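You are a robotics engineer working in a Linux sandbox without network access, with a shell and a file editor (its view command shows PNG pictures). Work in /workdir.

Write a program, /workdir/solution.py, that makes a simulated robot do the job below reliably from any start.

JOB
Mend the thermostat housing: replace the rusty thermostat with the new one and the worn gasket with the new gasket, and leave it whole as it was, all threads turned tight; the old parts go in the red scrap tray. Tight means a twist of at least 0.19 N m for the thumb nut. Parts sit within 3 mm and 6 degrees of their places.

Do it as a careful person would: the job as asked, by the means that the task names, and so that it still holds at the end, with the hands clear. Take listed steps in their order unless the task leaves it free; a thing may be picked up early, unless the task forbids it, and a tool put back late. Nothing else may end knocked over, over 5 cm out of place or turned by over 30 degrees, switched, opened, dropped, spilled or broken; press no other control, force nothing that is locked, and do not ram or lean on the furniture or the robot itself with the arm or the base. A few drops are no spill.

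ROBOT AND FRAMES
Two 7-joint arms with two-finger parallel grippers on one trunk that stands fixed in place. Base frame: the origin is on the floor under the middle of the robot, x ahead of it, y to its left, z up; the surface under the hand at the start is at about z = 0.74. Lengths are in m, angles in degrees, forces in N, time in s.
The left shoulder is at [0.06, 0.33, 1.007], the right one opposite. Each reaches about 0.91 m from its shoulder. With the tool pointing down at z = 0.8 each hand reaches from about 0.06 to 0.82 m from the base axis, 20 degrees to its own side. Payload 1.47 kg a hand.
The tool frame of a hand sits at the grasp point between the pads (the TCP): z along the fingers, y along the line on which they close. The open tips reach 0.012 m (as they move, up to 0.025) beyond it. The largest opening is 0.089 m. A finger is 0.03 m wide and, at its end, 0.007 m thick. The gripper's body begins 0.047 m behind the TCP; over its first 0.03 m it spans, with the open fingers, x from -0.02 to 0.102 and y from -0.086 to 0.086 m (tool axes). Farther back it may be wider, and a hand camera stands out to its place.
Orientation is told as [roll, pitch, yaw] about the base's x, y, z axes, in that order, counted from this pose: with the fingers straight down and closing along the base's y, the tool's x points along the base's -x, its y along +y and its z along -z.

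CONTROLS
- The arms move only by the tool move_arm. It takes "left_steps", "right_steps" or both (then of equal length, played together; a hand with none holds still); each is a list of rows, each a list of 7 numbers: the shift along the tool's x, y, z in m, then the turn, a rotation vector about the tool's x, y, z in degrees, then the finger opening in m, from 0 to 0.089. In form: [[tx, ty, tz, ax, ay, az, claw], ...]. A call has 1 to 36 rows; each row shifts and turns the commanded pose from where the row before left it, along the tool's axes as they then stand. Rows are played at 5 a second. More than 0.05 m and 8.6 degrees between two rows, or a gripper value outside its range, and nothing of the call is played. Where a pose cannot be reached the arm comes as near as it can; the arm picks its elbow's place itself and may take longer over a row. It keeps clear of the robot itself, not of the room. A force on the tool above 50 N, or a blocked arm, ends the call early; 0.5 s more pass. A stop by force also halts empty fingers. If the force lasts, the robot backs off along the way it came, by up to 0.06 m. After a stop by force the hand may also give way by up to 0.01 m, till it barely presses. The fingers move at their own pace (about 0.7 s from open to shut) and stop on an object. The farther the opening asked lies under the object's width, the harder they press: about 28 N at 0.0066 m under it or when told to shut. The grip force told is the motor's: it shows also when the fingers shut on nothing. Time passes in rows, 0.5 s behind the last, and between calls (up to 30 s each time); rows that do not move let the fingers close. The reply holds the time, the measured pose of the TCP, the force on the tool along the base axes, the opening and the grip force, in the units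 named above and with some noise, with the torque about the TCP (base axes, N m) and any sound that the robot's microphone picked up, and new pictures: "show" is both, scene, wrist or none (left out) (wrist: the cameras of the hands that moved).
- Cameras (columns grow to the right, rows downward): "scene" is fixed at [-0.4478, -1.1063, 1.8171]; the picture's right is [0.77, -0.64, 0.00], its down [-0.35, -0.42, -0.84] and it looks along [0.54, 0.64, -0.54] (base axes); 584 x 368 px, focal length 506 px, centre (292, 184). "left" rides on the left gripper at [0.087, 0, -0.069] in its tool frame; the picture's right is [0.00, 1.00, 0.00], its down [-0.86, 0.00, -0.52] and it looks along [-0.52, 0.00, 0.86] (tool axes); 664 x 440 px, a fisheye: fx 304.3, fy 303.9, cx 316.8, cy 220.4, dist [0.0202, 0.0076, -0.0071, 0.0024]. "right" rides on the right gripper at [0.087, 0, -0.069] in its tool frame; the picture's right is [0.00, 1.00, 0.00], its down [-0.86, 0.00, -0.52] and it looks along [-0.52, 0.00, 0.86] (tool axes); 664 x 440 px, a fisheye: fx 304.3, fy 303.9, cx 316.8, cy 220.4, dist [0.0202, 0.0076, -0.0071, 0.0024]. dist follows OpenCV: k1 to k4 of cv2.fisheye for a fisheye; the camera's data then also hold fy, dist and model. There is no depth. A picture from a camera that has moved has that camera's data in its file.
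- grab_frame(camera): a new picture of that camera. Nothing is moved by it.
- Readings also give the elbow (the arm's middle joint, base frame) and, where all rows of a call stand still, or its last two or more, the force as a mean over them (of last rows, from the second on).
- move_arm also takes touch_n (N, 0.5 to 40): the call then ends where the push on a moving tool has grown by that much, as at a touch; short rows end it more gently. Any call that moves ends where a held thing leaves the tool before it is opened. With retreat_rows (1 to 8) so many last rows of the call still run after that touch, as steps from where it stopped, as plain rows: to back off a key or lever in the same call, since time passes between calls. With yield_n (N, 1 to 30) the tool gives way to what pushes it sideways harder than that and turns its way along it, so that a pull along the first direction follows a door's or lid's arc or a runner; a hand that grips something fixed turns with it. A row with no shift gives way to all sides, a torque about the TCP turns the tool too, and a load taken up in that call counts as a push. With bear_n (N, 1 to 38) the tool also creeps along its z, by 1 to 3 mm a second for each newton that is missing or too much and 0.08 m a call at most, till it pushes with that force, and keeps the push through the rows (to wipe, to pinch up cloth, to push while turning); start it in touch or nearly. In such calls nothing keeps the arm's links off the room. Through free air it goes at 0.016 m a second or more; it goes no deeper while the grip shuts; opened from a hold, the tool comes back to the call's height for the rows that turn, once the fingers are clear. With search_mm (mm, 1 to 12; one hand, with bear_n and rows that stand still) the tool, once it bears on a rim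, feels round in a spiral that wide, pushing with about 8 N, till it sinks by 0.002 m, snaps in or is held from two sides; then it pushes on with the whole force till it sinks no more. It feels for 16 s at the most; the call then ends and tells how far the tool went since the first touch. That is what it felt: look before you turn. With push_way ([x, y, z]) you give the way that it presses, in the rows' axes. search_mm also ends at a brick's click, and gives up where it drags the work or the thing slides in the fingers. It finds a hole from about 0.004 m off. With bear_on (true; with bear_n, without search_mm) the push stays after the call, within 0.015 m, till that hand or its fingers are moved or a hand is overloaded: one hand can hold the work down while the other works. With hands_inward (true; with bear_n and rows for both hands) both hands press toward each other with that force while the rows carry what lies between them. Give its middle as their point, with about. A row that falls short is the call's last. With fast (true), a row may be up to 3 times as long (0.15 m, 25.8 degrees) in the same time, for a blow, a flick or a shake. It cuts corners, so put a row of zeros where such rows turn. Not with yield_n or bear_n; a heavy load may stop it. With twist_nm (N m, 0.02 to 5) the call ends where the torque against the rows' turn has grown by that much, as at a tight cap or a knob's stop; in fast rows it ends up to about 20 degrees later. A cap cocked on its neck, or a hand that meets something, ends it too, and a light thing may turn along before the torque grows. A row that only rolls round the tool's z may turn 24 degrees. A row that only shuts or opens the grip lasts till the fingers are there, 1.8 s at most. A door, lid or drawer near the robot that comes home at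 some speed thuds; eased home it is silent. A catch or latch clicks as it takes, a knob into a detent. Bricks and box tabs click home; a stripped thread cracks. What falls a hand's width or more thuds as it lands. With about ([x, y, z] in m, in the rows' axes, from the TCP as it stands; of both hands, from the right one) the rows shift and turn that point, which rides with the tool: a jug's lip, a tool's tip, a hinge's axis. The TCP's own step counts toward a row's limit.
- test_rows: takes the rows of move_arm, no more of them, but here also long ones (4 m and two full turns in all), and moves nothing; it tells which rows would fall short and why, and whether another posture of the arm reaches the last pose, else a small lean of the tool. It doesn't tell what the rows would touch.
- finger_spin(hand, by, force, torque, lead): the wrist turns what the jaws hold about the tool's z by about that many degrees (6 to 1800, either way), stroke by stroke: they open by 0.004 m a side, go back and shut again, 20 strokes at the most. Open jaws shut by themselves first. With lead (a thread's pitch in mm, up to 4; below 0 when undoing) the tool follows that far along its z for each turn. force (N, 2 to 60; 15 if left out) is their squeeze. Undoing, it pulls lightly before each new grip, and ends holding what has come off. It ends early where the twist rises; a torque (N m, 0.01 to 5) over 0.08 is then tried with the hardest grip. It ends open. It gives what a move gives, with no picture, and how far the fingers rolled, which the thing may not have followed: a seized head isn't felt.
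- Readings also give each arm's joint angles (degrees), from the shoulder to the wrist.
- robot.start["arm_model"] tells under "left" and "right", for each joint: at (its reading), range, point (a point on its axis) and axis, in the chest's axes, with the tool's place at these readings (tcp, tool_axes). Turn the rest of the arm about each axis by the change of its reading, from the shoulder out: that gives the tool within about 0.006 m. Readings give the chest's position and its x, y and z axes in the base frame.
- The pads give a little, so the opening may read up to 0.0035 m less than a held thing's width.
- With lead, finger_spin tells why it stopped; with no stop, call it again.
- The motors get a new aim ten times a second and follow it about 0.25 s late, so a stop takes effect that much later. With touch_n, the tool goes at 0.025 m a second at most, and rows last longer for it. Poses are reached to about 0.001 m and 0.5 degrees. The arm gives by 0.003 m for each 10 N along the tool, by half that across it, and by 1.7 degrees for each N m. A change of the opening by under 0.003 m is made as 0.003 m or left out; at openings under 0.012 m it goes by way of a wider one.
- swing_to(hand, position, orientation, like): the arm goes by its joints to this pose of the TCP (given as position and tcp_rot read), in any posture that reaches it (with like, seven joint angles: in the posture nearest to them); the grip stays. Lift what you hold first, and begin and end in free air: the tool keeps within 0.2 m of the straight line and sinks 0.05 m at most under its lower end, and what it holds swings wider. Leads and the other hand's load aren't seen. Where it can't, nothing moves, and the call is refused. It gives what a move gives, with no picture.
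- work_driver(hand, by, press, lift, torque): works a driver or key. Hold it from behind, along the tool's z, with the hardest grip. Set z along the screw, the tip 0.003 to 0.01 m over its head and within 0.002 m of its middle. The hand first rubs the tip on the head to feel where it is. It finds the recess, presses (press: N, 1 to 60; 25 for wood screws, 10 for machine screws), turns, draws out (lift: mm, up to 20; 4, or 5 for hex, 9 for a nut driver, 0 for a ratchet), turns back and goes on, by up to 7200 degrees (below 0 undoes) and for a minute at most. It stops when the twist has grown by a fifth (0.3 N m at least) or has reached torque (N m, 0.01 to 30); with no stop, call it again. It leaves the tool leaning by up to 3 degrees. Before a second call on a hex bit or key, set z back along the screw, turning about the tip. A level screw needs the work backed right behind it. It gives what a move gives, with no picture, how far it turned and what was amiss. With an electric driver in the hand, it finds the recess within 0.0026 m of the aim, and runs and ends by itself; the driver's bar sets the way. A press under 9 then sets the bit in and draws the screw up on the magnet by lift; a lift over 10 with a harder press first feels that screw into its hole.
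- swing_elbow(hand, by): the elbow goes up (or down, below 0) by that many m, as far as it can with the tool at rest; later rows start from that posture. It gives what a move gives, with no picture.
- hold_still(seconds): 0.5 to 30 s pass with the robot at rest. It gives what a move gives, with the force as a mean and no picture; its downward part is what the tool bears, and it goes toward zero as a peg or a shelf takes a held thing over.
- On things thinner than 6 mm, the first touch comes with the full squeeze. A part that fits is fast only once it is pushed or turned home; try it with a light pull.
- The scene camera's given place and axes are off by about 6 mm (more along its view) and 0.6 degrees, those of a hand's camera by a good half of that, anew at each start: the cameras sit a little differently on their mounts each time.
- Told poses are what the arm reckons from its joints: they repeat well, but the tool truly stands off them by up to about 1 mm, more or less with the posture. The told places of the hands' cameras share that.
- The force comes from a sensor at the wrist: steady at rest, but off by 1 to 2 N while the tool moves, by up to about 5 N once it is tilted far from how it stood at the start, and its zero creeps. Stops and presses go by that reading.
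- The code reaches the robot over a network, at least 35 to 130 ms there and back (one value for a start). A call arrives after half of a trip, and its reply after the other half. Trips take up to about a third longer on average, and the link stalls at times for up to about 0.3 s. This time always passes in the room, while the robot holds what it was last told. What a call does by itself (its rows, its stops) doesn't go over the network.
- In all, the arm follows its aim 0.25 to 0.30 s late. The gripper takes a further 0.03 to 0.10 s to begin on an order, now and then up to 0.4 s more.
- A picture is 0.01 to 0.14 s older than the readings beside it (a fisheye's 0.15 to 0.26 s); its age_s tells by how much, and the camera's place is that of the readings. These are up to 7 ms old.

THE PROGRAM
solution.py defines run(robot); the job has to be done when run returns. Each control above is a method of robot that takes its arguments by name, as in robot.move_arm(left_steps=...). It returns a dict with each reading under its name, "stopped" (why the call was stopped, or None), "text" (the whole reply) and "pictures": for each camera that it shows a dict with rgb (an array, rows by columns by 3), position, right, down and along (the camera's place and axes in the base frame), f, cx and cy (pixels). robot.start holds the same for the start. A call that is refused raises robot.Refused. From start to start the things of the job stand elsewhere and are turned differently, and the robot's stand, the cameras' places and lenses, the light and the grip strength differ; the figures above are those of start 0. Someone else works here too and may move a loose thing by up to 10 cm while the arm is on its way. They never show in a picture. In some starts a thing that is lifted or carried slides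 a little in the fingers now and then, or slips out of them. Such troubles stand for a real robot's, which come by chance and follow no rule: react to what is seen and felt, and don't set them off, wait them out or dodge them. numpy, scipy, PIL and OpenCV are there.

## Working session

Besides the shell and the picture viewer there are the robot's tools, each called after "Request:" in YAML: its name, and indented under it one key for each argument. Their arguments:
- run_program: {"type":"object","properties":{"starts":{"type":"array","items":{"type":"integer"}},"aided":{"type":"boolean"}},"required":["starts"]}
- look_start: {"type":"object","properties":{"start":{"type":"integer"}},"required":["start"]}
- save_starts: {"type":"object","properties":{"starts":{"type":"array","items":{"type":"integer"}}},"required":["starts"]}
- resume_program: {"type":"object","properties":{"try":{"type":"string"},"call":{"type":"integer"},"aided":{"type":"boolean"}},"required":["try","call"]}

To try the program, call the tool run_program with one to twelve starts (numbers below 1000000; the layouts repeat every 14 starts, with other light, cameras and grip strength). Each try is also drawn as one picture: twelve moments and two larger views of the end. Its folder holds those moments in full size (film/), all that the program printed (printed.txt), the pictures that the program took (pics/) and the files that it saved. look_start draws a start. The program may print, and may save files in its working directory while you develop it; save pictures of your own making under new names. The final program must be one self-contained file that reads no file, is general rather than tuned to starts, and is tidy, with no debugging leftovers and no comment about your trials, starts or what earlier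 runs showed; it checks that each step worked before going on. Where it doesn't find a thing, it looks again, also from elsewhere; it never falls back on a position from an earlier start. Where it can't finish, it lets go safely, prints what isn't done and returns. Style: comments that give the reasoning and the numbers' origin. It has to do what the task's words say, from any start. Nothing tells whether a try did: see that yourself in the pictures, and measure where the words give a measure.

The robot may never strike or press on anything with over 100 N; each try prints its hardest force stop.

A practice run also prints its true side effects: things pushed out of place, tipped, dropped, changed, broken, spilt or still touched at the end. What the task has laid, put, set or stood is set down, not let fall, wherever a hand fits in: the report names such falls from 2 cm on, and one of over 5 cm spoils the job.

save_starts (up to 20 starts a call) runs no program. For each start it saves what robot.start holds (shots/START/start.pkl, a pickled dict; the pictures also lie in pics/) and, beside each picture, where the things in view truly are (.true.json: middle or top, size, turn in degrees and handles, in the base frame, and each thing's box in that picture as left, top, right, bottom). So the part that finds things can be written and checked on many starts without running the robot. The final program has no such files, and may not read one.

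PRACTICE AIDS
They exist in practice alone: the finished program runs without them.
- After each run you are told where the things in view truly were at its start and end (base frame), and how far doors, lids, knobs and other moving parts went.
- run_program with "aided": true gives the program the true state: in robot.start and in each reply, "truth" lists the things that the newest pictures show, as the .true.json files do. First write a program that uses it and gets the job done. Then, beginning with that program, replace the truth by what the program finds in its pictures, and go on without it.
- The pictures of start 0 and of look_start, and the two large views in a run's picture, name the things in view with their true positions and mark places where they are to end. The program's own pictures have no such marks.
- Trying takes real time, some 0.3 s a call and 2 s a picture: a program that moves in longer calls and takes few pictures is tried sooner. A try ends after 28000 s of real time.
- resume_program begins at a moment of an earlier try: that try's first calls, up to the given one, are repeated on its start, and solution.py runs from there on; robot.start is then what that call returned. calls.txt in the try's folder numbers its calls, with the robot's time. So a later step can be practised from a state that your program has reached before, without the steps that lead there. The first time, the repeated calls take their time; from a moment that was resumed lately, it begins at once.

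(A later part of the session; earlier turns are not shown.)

View /tmp/m0.png

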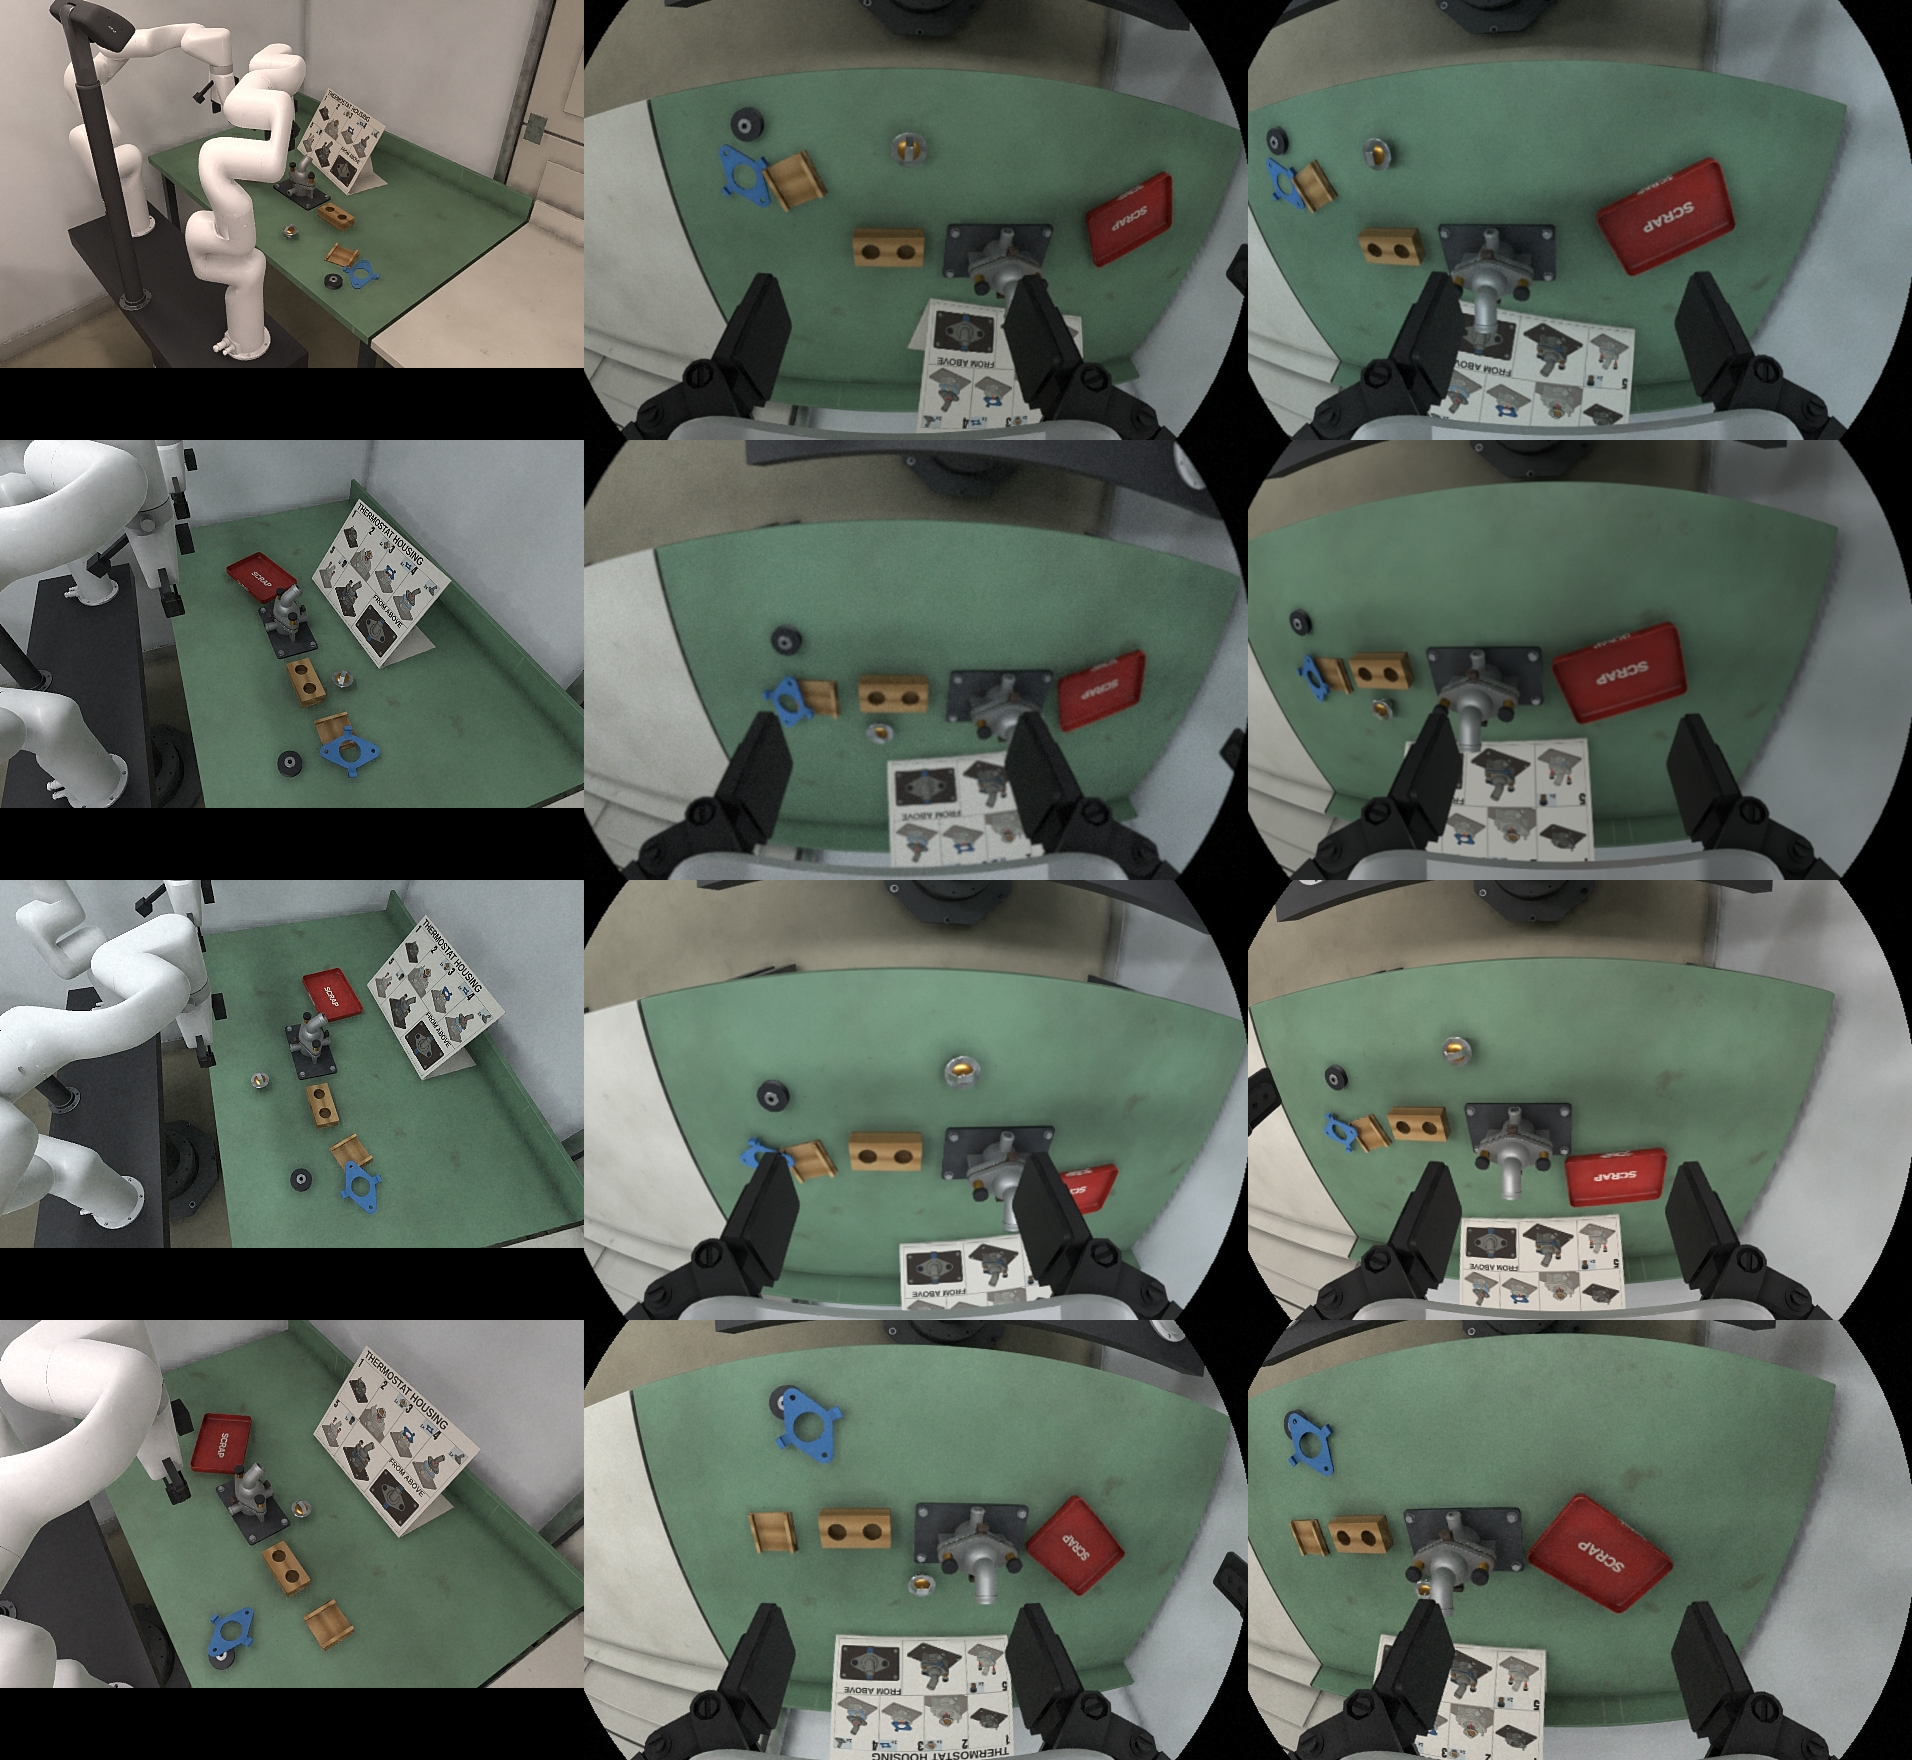

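View /tmp/m4.png

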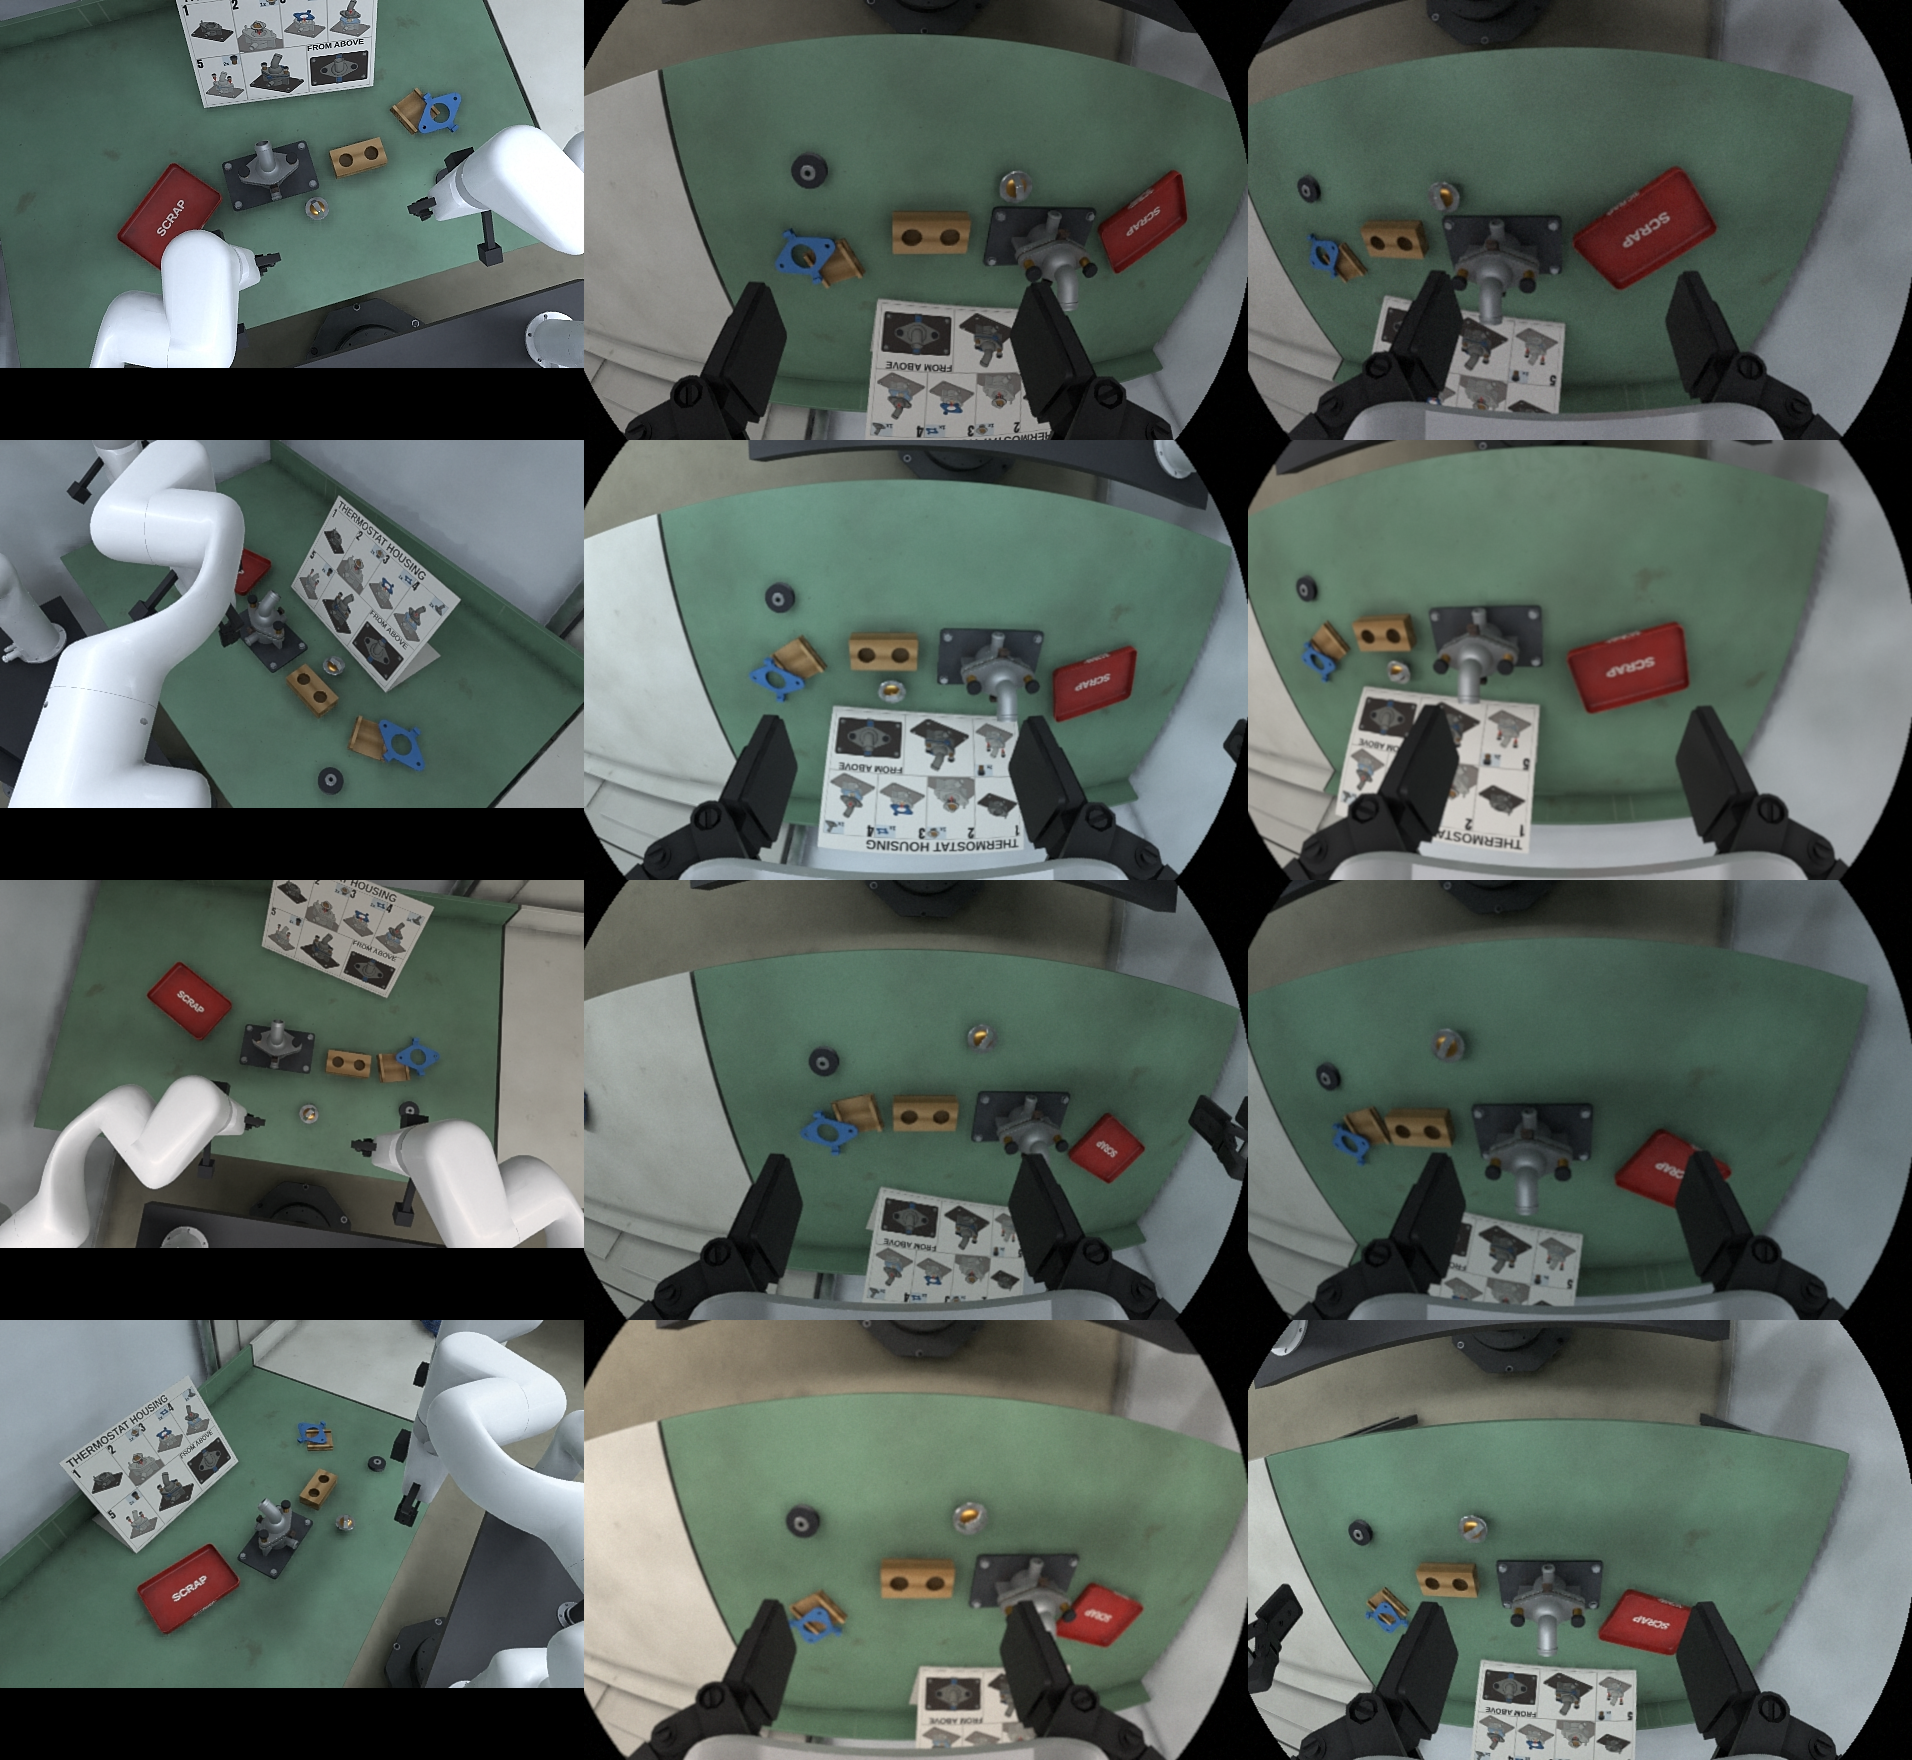

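View /tmp/m8.png

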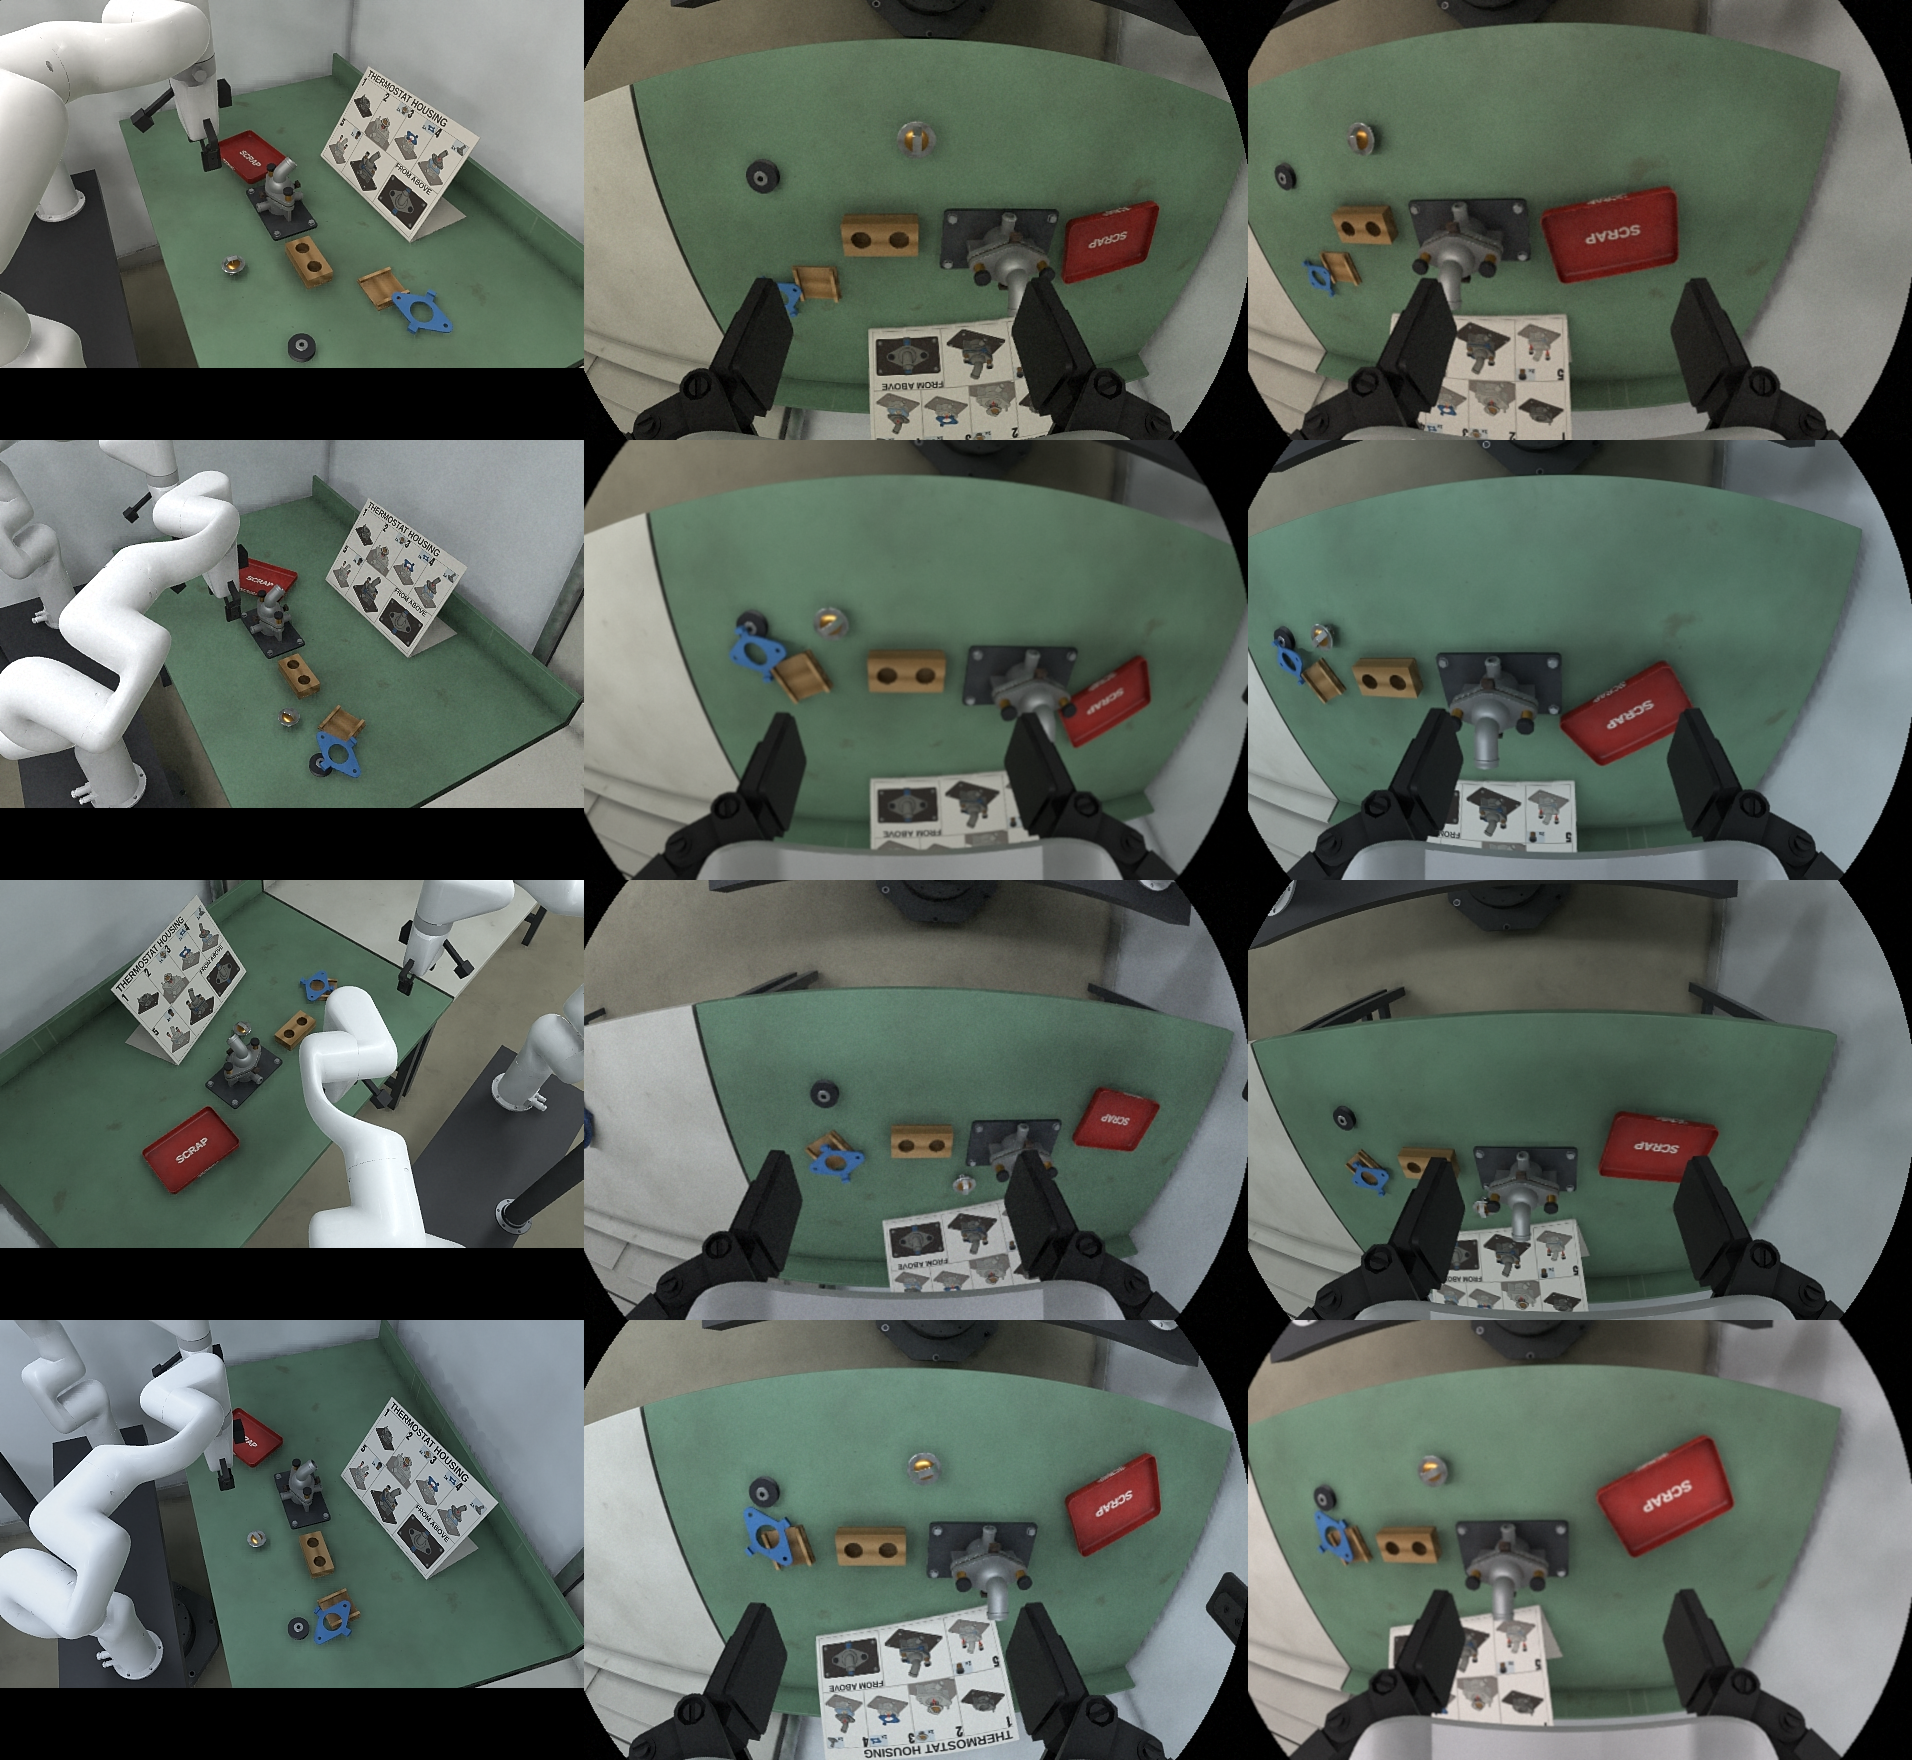

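View /tmp/m12.png

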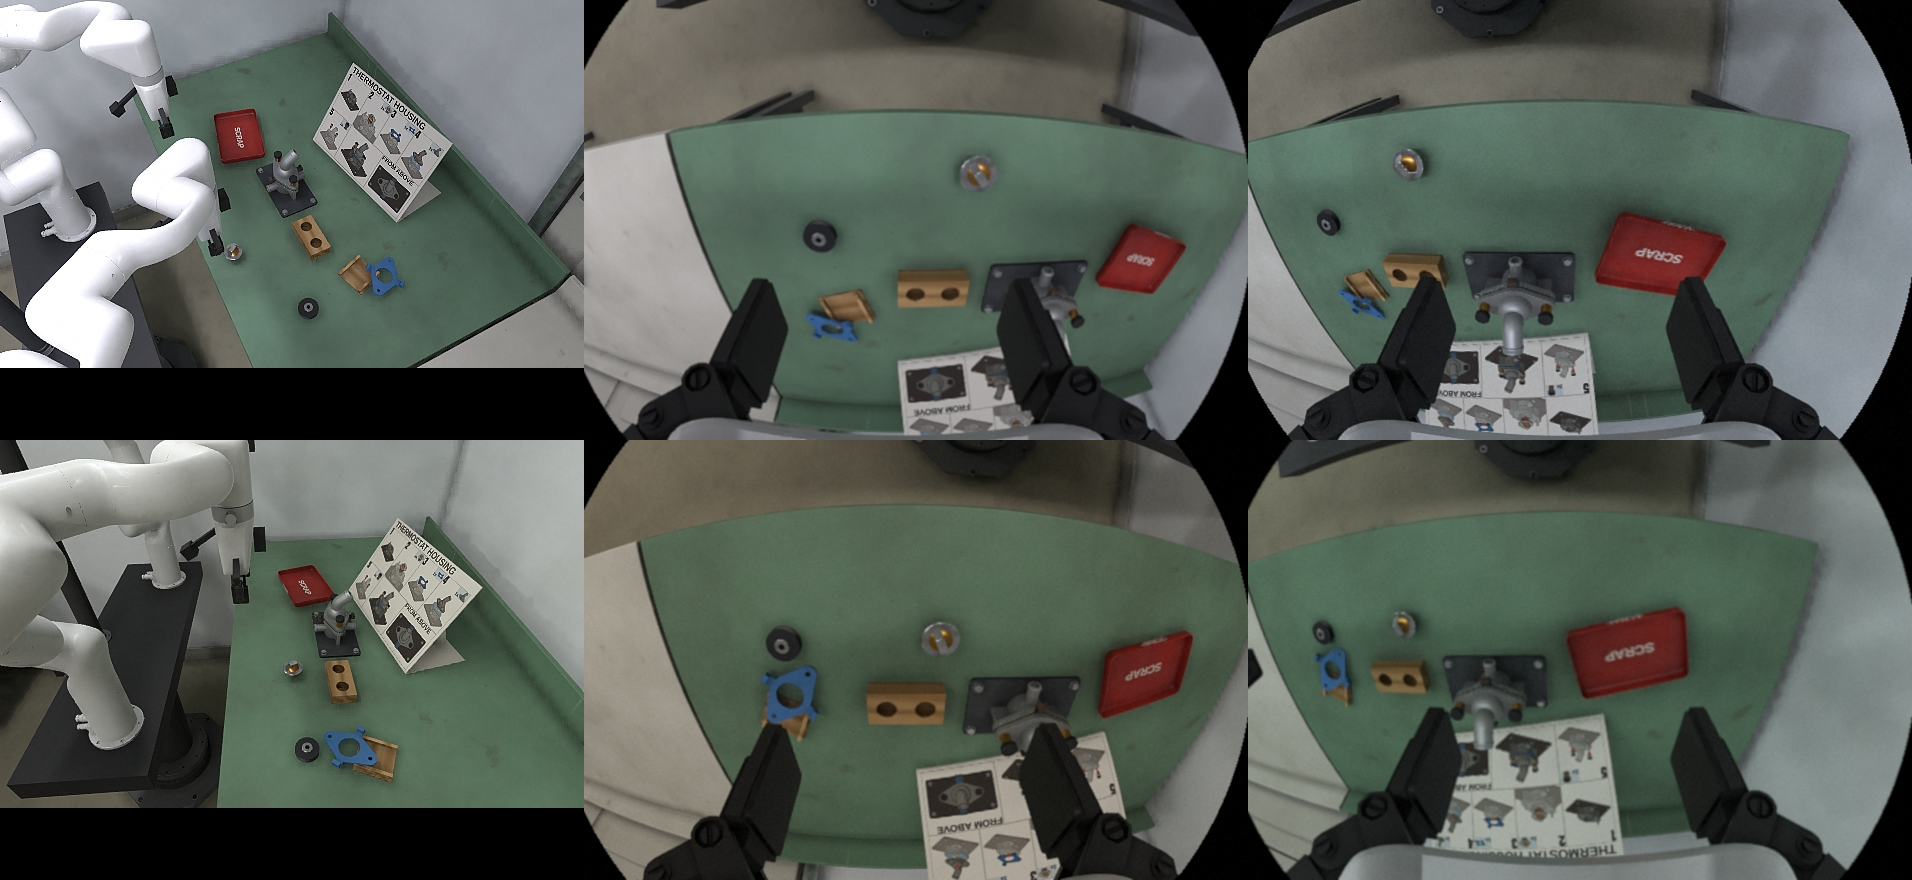

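```bash
mkdir -p /workdir/dev; cd /workdir; cat > dev/base.py <<'EOF'
import numpy as np, cv2, pickle, time
from scipy.spatial.transform import Rotation as Rot
R0=np.diag([-1.,1.,-1.])
def rot(rpy): return Rot.from_euler('xyz',rpy,degrees=True).as_matrix()@R0
def rpy(R): return Rot.from_matrix(R@R0).as_euler('xyz',degrees=True)
class Bot:
    def __init__(s,robot):
        s.r=robot; s.last=robot.start; s.n=0
        s.w={h:min(0.089,robot.start[h+'_width']) for h in('left','right')}
        s.rd=dict(robot.start)
    def up(s,rep):
        s.last=rep; s.rd.update(rep); return rep
    def pose(s,h): return np.array(s.rd[h+'_position'],float),rot(s.rd[h+'_tcp_rot'])
    def rows(s,h,p,R,w,step=0.04,astep=8):
        p0,R0_=s.pose(h)
        rv=Rot.from_matrix(R0_.T@R).as_rotvec(degrees=True)
        n=max(1,int(np.ceil(max(np.linalg.norm(p-p0)/step,np.linalg.norm(rv)/astep))))
        out=[];Rc=R0_
        for i in range(n):
            out.append([*(Rc.T@((p-p0)/n)),*(rv/n),w]); Rc=Rc@Rot.from_rotvec(rv/n,degrees=True).as_matrix()
        return [[float(v) for v in r] for r in out]
    def go(s,h,p,R=None,w=None,step=0.04,astep=8,**kw):
        p=np.array(p,float)
        if R is None: R=s.pose(h)[1]
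        R=np.array(R,float)
        if R.shape==(3,): R=rot(R)
        if w is not None: s.w[h]=w
        rows=s.rows(h,p,R,s.w[h],step,astep)
        while rows:
            rep=s.up(s.r.move_arm(**{h+'_steps':rows[:36]},**kw)); rows=rows[36:]
            if rep['stopped']: break
        print('go',h,np.round(p,4),np.round(rpy(R),1),'->',rep[h+'_position'],rep[h+'_tcp_rot'],'F',rep[h+'_force'],'w',rep[h+'_width'],rep['stopped'],'J',rep[h+'_joint angles'])
        return rep
    def grip(s,h,w):
        s.w[h]=w
        rep=s.up(s.r.move_arm(**{h+'_steps':[[0,0,0,0,0,0,w]]}))
        print('grip',h,w,rep[h+'_width'],rep[h+'_gripper_force'],rep[h+'_force'],rep['stopped'])
        return rep
    def snap(s,h,name):
        rep=s.up(s.r.grab_frame(camera=h))
        pic=rep['pictures'][h]
        pickle.dump({'pic':pic,'rd':{k:v for k,v in s.rd.items() if k!='pictures'}},open(f'{name}.pkl','wb'))
        return pic
EOF
cat dev/base.py > solution.py; cat >> solution.py <<'EOF'
def run(robot):
    b=Bot(robot)
    print(robot.start['truth'])
    H=np.array([0.645,0.12,0.81])
    b.go('left',[0.35,0.45,1.1])
    print(b.last['text'])
    h='right'
    b.go(h,[0.62,0.12,1.05],[0,0,0]); b.snap(h,'a0'); print(b.last['text']); print(b.last.keys())
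    b.go(h,[0.75,0.05,1.02],[0,-25,0]); b.snap(h,'card1')
    b.go(h,[0.78,0.15,1.0],[0,-25,0]); b.snap(h,'card2')
    b.go(h,[0.78,0.02,0.96],[0,-25,0]); b.snap(h,'card3')
    b.go(h,[0.66,0.12,1.0],[0,0,0]);
    b.go(h,[0.645,0.12,0.93],[0,0,0]); b.snap(h,'h1')
    b.go(h,[0.68,0.12,0.96],[0,30,0]); b.snap(h,'h2')
    b.go(h,[0.55,0.12,0.96],[0,0,0]);
    b.go(h,[0.55,0.12,0.84],[0,-25,0]); b.snap(h,'h3')
    b.go(h,[0.55,0.12,0.96],[0,0,0]);
    b.go(h,[0.645,0.05,0.94],[0,0,90]); b.snap(h,'h4')
    b.go(h,[0.645,0.0,0.85],[0,-25,90]); b.snap(h,'h5')
    b.go(h,[0.6,-0.05,0.95],[0,0,0]);
    b.go(h,[0.625,-0.09,0.83],[0,0,0]); b.snap(h,'blk')
    b.go(h,[0.439,-0.057,0.83],[0,0,0]); b.snap(h,'t1')
    b.go(h,[0.42,-0.057,0.80],[0,-35,0]); b.snap(h,'t2')
    b.go(h,[0.439,-0.057,0.85],[0,0,0]);
    b.go(h,[0.439,-0.075,0.80],[0,-35,90]); b.snap(h,'t3')
    b.go(h,[0.439,-0.057,0.87],[0,0,0]);
    b.go(h,[0.487,-0.345,0.83],[0,0,0]); b.snap(h,'g1')
    b.go(h,[0.53,-0.345,0.83],[0,30,0]); b.snap(h,'g2')
    b.go(h,[0.47,-0.345,0.80],[0,-35,0]); b.snap(h,'g3')
    b.go(h,[0.499,-0.25,0.83],[0,0,0]); b.snap(h,'rb')
    b.go(h,[0.499,-0.25,0.95],[0,0,0]);
EOF
```

```text
(no output)
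```

Request:
run_program:
  starts: [0]
  aided: true

```text
start 0: the program ran to its end; ended at 41 s after 42 calls; force stops 0; side effects: none; picture: runs/002_start0/film.png
truly, at the start (base frame, m): new thermostat middle [0.439, -0.057, 0.763], turned 178.0 degrees; new gasket middle [0.487, -0.345, 0.746], turned -150.0 degrees; water outlet middle [0.65, 0.12, 0.855], turned -90.0 degrees; thumb nut middle [0.645, 0.174, 0.834], turned -90.0 degrees; thumb nut middle [0.645, 0.066, 0.834], turned -90.0 degrees; worn gasket middle [0.645, 0.12, 0.81], turned -90.0 degrees; red scrap tray top [0.567, 0.419, 0.744], turned -60.0 degrees; red scrap tray middle [0.567, 0.419, 0.752], turned -60.0 degrees; ribbed board middle [0.499, -0.25, 0.748], turned -69.0 degrees; drilled block middle [0.625, -0.09, 0.756], turned -90.0 degrees
truly, at the end (base frame, m): new thermostat middle [0.439, -0.057, 0.763], turned 178.0 degrees; new gasket middle [0.487, -0.345, 0.746], turned -150.0 degrees; water outlet middle [0.65, 0.12, 0.855], turned -90.0 degrees; thumb nut middle [0.645, 0.174, 0.834], turned -90.0 degrees; thumb nut middle [0.645, 0.066, 0.834], turned -90.0 degrees; worn gasket middle [0.645, 0.12, 0.81], turned -90.0 degrees; red scrap tray top [0.567, 0.419, 0.744], turned -60.0 degrees; ribbed board middle [0.499, -0.25, 0.748], turned -69.0 degrees; belt pulley middle [0.393, -0.318, 0.749], turned -71.0 degrees; drilled block middle [0.625, -0.09, 0.756], turned -90.0 degrees; red scrap tray middle [0.567, 0.419, 0.752], turned -60.0 degrees
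 0.0889 None J [45.0, 43.3, -4.3, 55.9, 3.0, 80.8, -138.9]
go right [0.645 0.05  0.94 ] [ 0.  0. 90.] -> [0.6057, 0.078, 0.949] [0.3, 0.1, 51.9] F [-0.1, 0.4, 0.6] w 0.0889 None J [12.6, 71.7, 90.2, 42.3, -77.3, 103.6, -175.4]
go right [0.645 0.    0.85 ] [ -0. -25.  90.] -> [0.609, 0.0711, 0.9401] [0.7, -2.4, 55.4] F [-0.4, 0.2, 0.5] w 0.0889 None J [6.5, 79.0, 104.6, 51.9, -89.6, 105.8, -175.4]
go right [ 0.6  -0.05  0.95] [0. 0. 0.] -> [0.5994, -0.0494, 0.9497] [-0.1, -0.2, 0.0] F [-0.2, 0.3, 0.2] w 0.0889 None J [-16.6, 80.7, 108.9, 76.9, -85.1, 110.3, -117.4]
go right [ 0.625 -0.09   0.83 ] [0. 0. 0.] -> [0.6245, -0.0911, 0.83] [0.0, 0.3, -0.1] F [-0.5, -0.1, -0.2] w 0.0889 None J [-24.5, 91.3, 101.9, 84.0, -92.3, 101.9, -120.7]
go right [ 0.439 -0.057  0.83 ] [0. 0. 0.] -> [0.4388, -0.057, 0.8298] [0.0, -0.1, -0.2] F [-0.2, -0.3, -0.1] w 0.0889 None J [-35.3, 95.1, 102.9, 121.0, -87.8, 103.6, -94.5]
go right [ 0.42  -0.057  0.8  ] [  0. -35.   0.] -> [0.4202, -0.0564, 0.7999] [-0.2, -35.1, 0.3] F [-0.6, 0.5, -0.2] w 0.0889 None J [-40.5, 88.2, 90.8, 147.0, -122.2, 98.5, -76.0]
go right [ 0.439 -0.057  0.85 ] [0. 0. 0.] -> [0.4393, -0.0573, 0.8501] [0.0, 0.1, 0.0] F [-0.3, 0.2, -0.1] w 0.0889 None J [-34.6, 93.7, 105.3, 119.9, -85.4, 105.0, -94.6]
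go right [ 0.439 -0.075  0.8  ] [  0. -35.  90.] -> [0.4395, -0.0711, 0.81] [5.3, -28.4, 69.1] F [-0.4, 0.1, -0.3] w 0.0889 None J [-62.5, 91.3, 87.4, 138.2, -90.4, 60.5, -175.3]
go right [ 0.439 -0.057  0.87 ] [0. 0. 0.] -> [0.439, -0.0569, 0.8706] [0.2, 0.2, -0.1] F [-0.1, 0.1, -0.1] w 0.0889 None J [-39.2, 69.2, 96.8, 120.0, -68.4, 85.2, -98.8]
go right [ 0.487 -0.345  0.83 ] [0. 0. 0.] -> [0.4861, -0.3455, 0.8309] [0.1, -0.1, 0.2] F [-0.6, 0.1, 0.0] w 0.0889 None J [-82.6, 78.1, 96.9, 130.0, -76.5, 87.4, -132.3]
go right [ 0.53  -0.345  0.83 ] [ 0. 30.  0.] -> [0.5309, -0.3447, 0.8299] [-0.2, 30.1, -0.2] F [-0.7, 0.2, 0.7] w 0.0889 None J [-52.0, 75.3, 85.3, 87.4, -57.6, 110.8, -142.8]
go right [ 0.47  -0.345  0.8  ] [  0. -35.   0.] -> [0.4694, -0.3444, 0.7997] [-0.5, -35.0, 0.1] F [-0.2, 0.2, 0.0] w 0.0889 None J [-106.9, 83.3, 84.0, 158.2, -123.9, 61.9, -118.8]
go right [ 0.499 -0.25   0.83 ] [0. 0. 0.] -> [0.4993, -0.2507, 0.8305] [0.0, 0.0, -0.2] F [-0.3, -0.1, 0.1] w 0.0889 None J [-67.1, 76.5, 95.4, 125.8, -75.9, 86.4, -120.9]
go right [ 0.499 -0.25   0.95 ] [0. 0. 0.] -> [0.499, -0.2503, 0.9499] [0.3, -0.1, 0.4] F [0.1, -0.2, -0.1] w 0.0889 None J [-66.2, 70.7, 109.4, 117.9, -63.6, 96.8, -123.6]
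```

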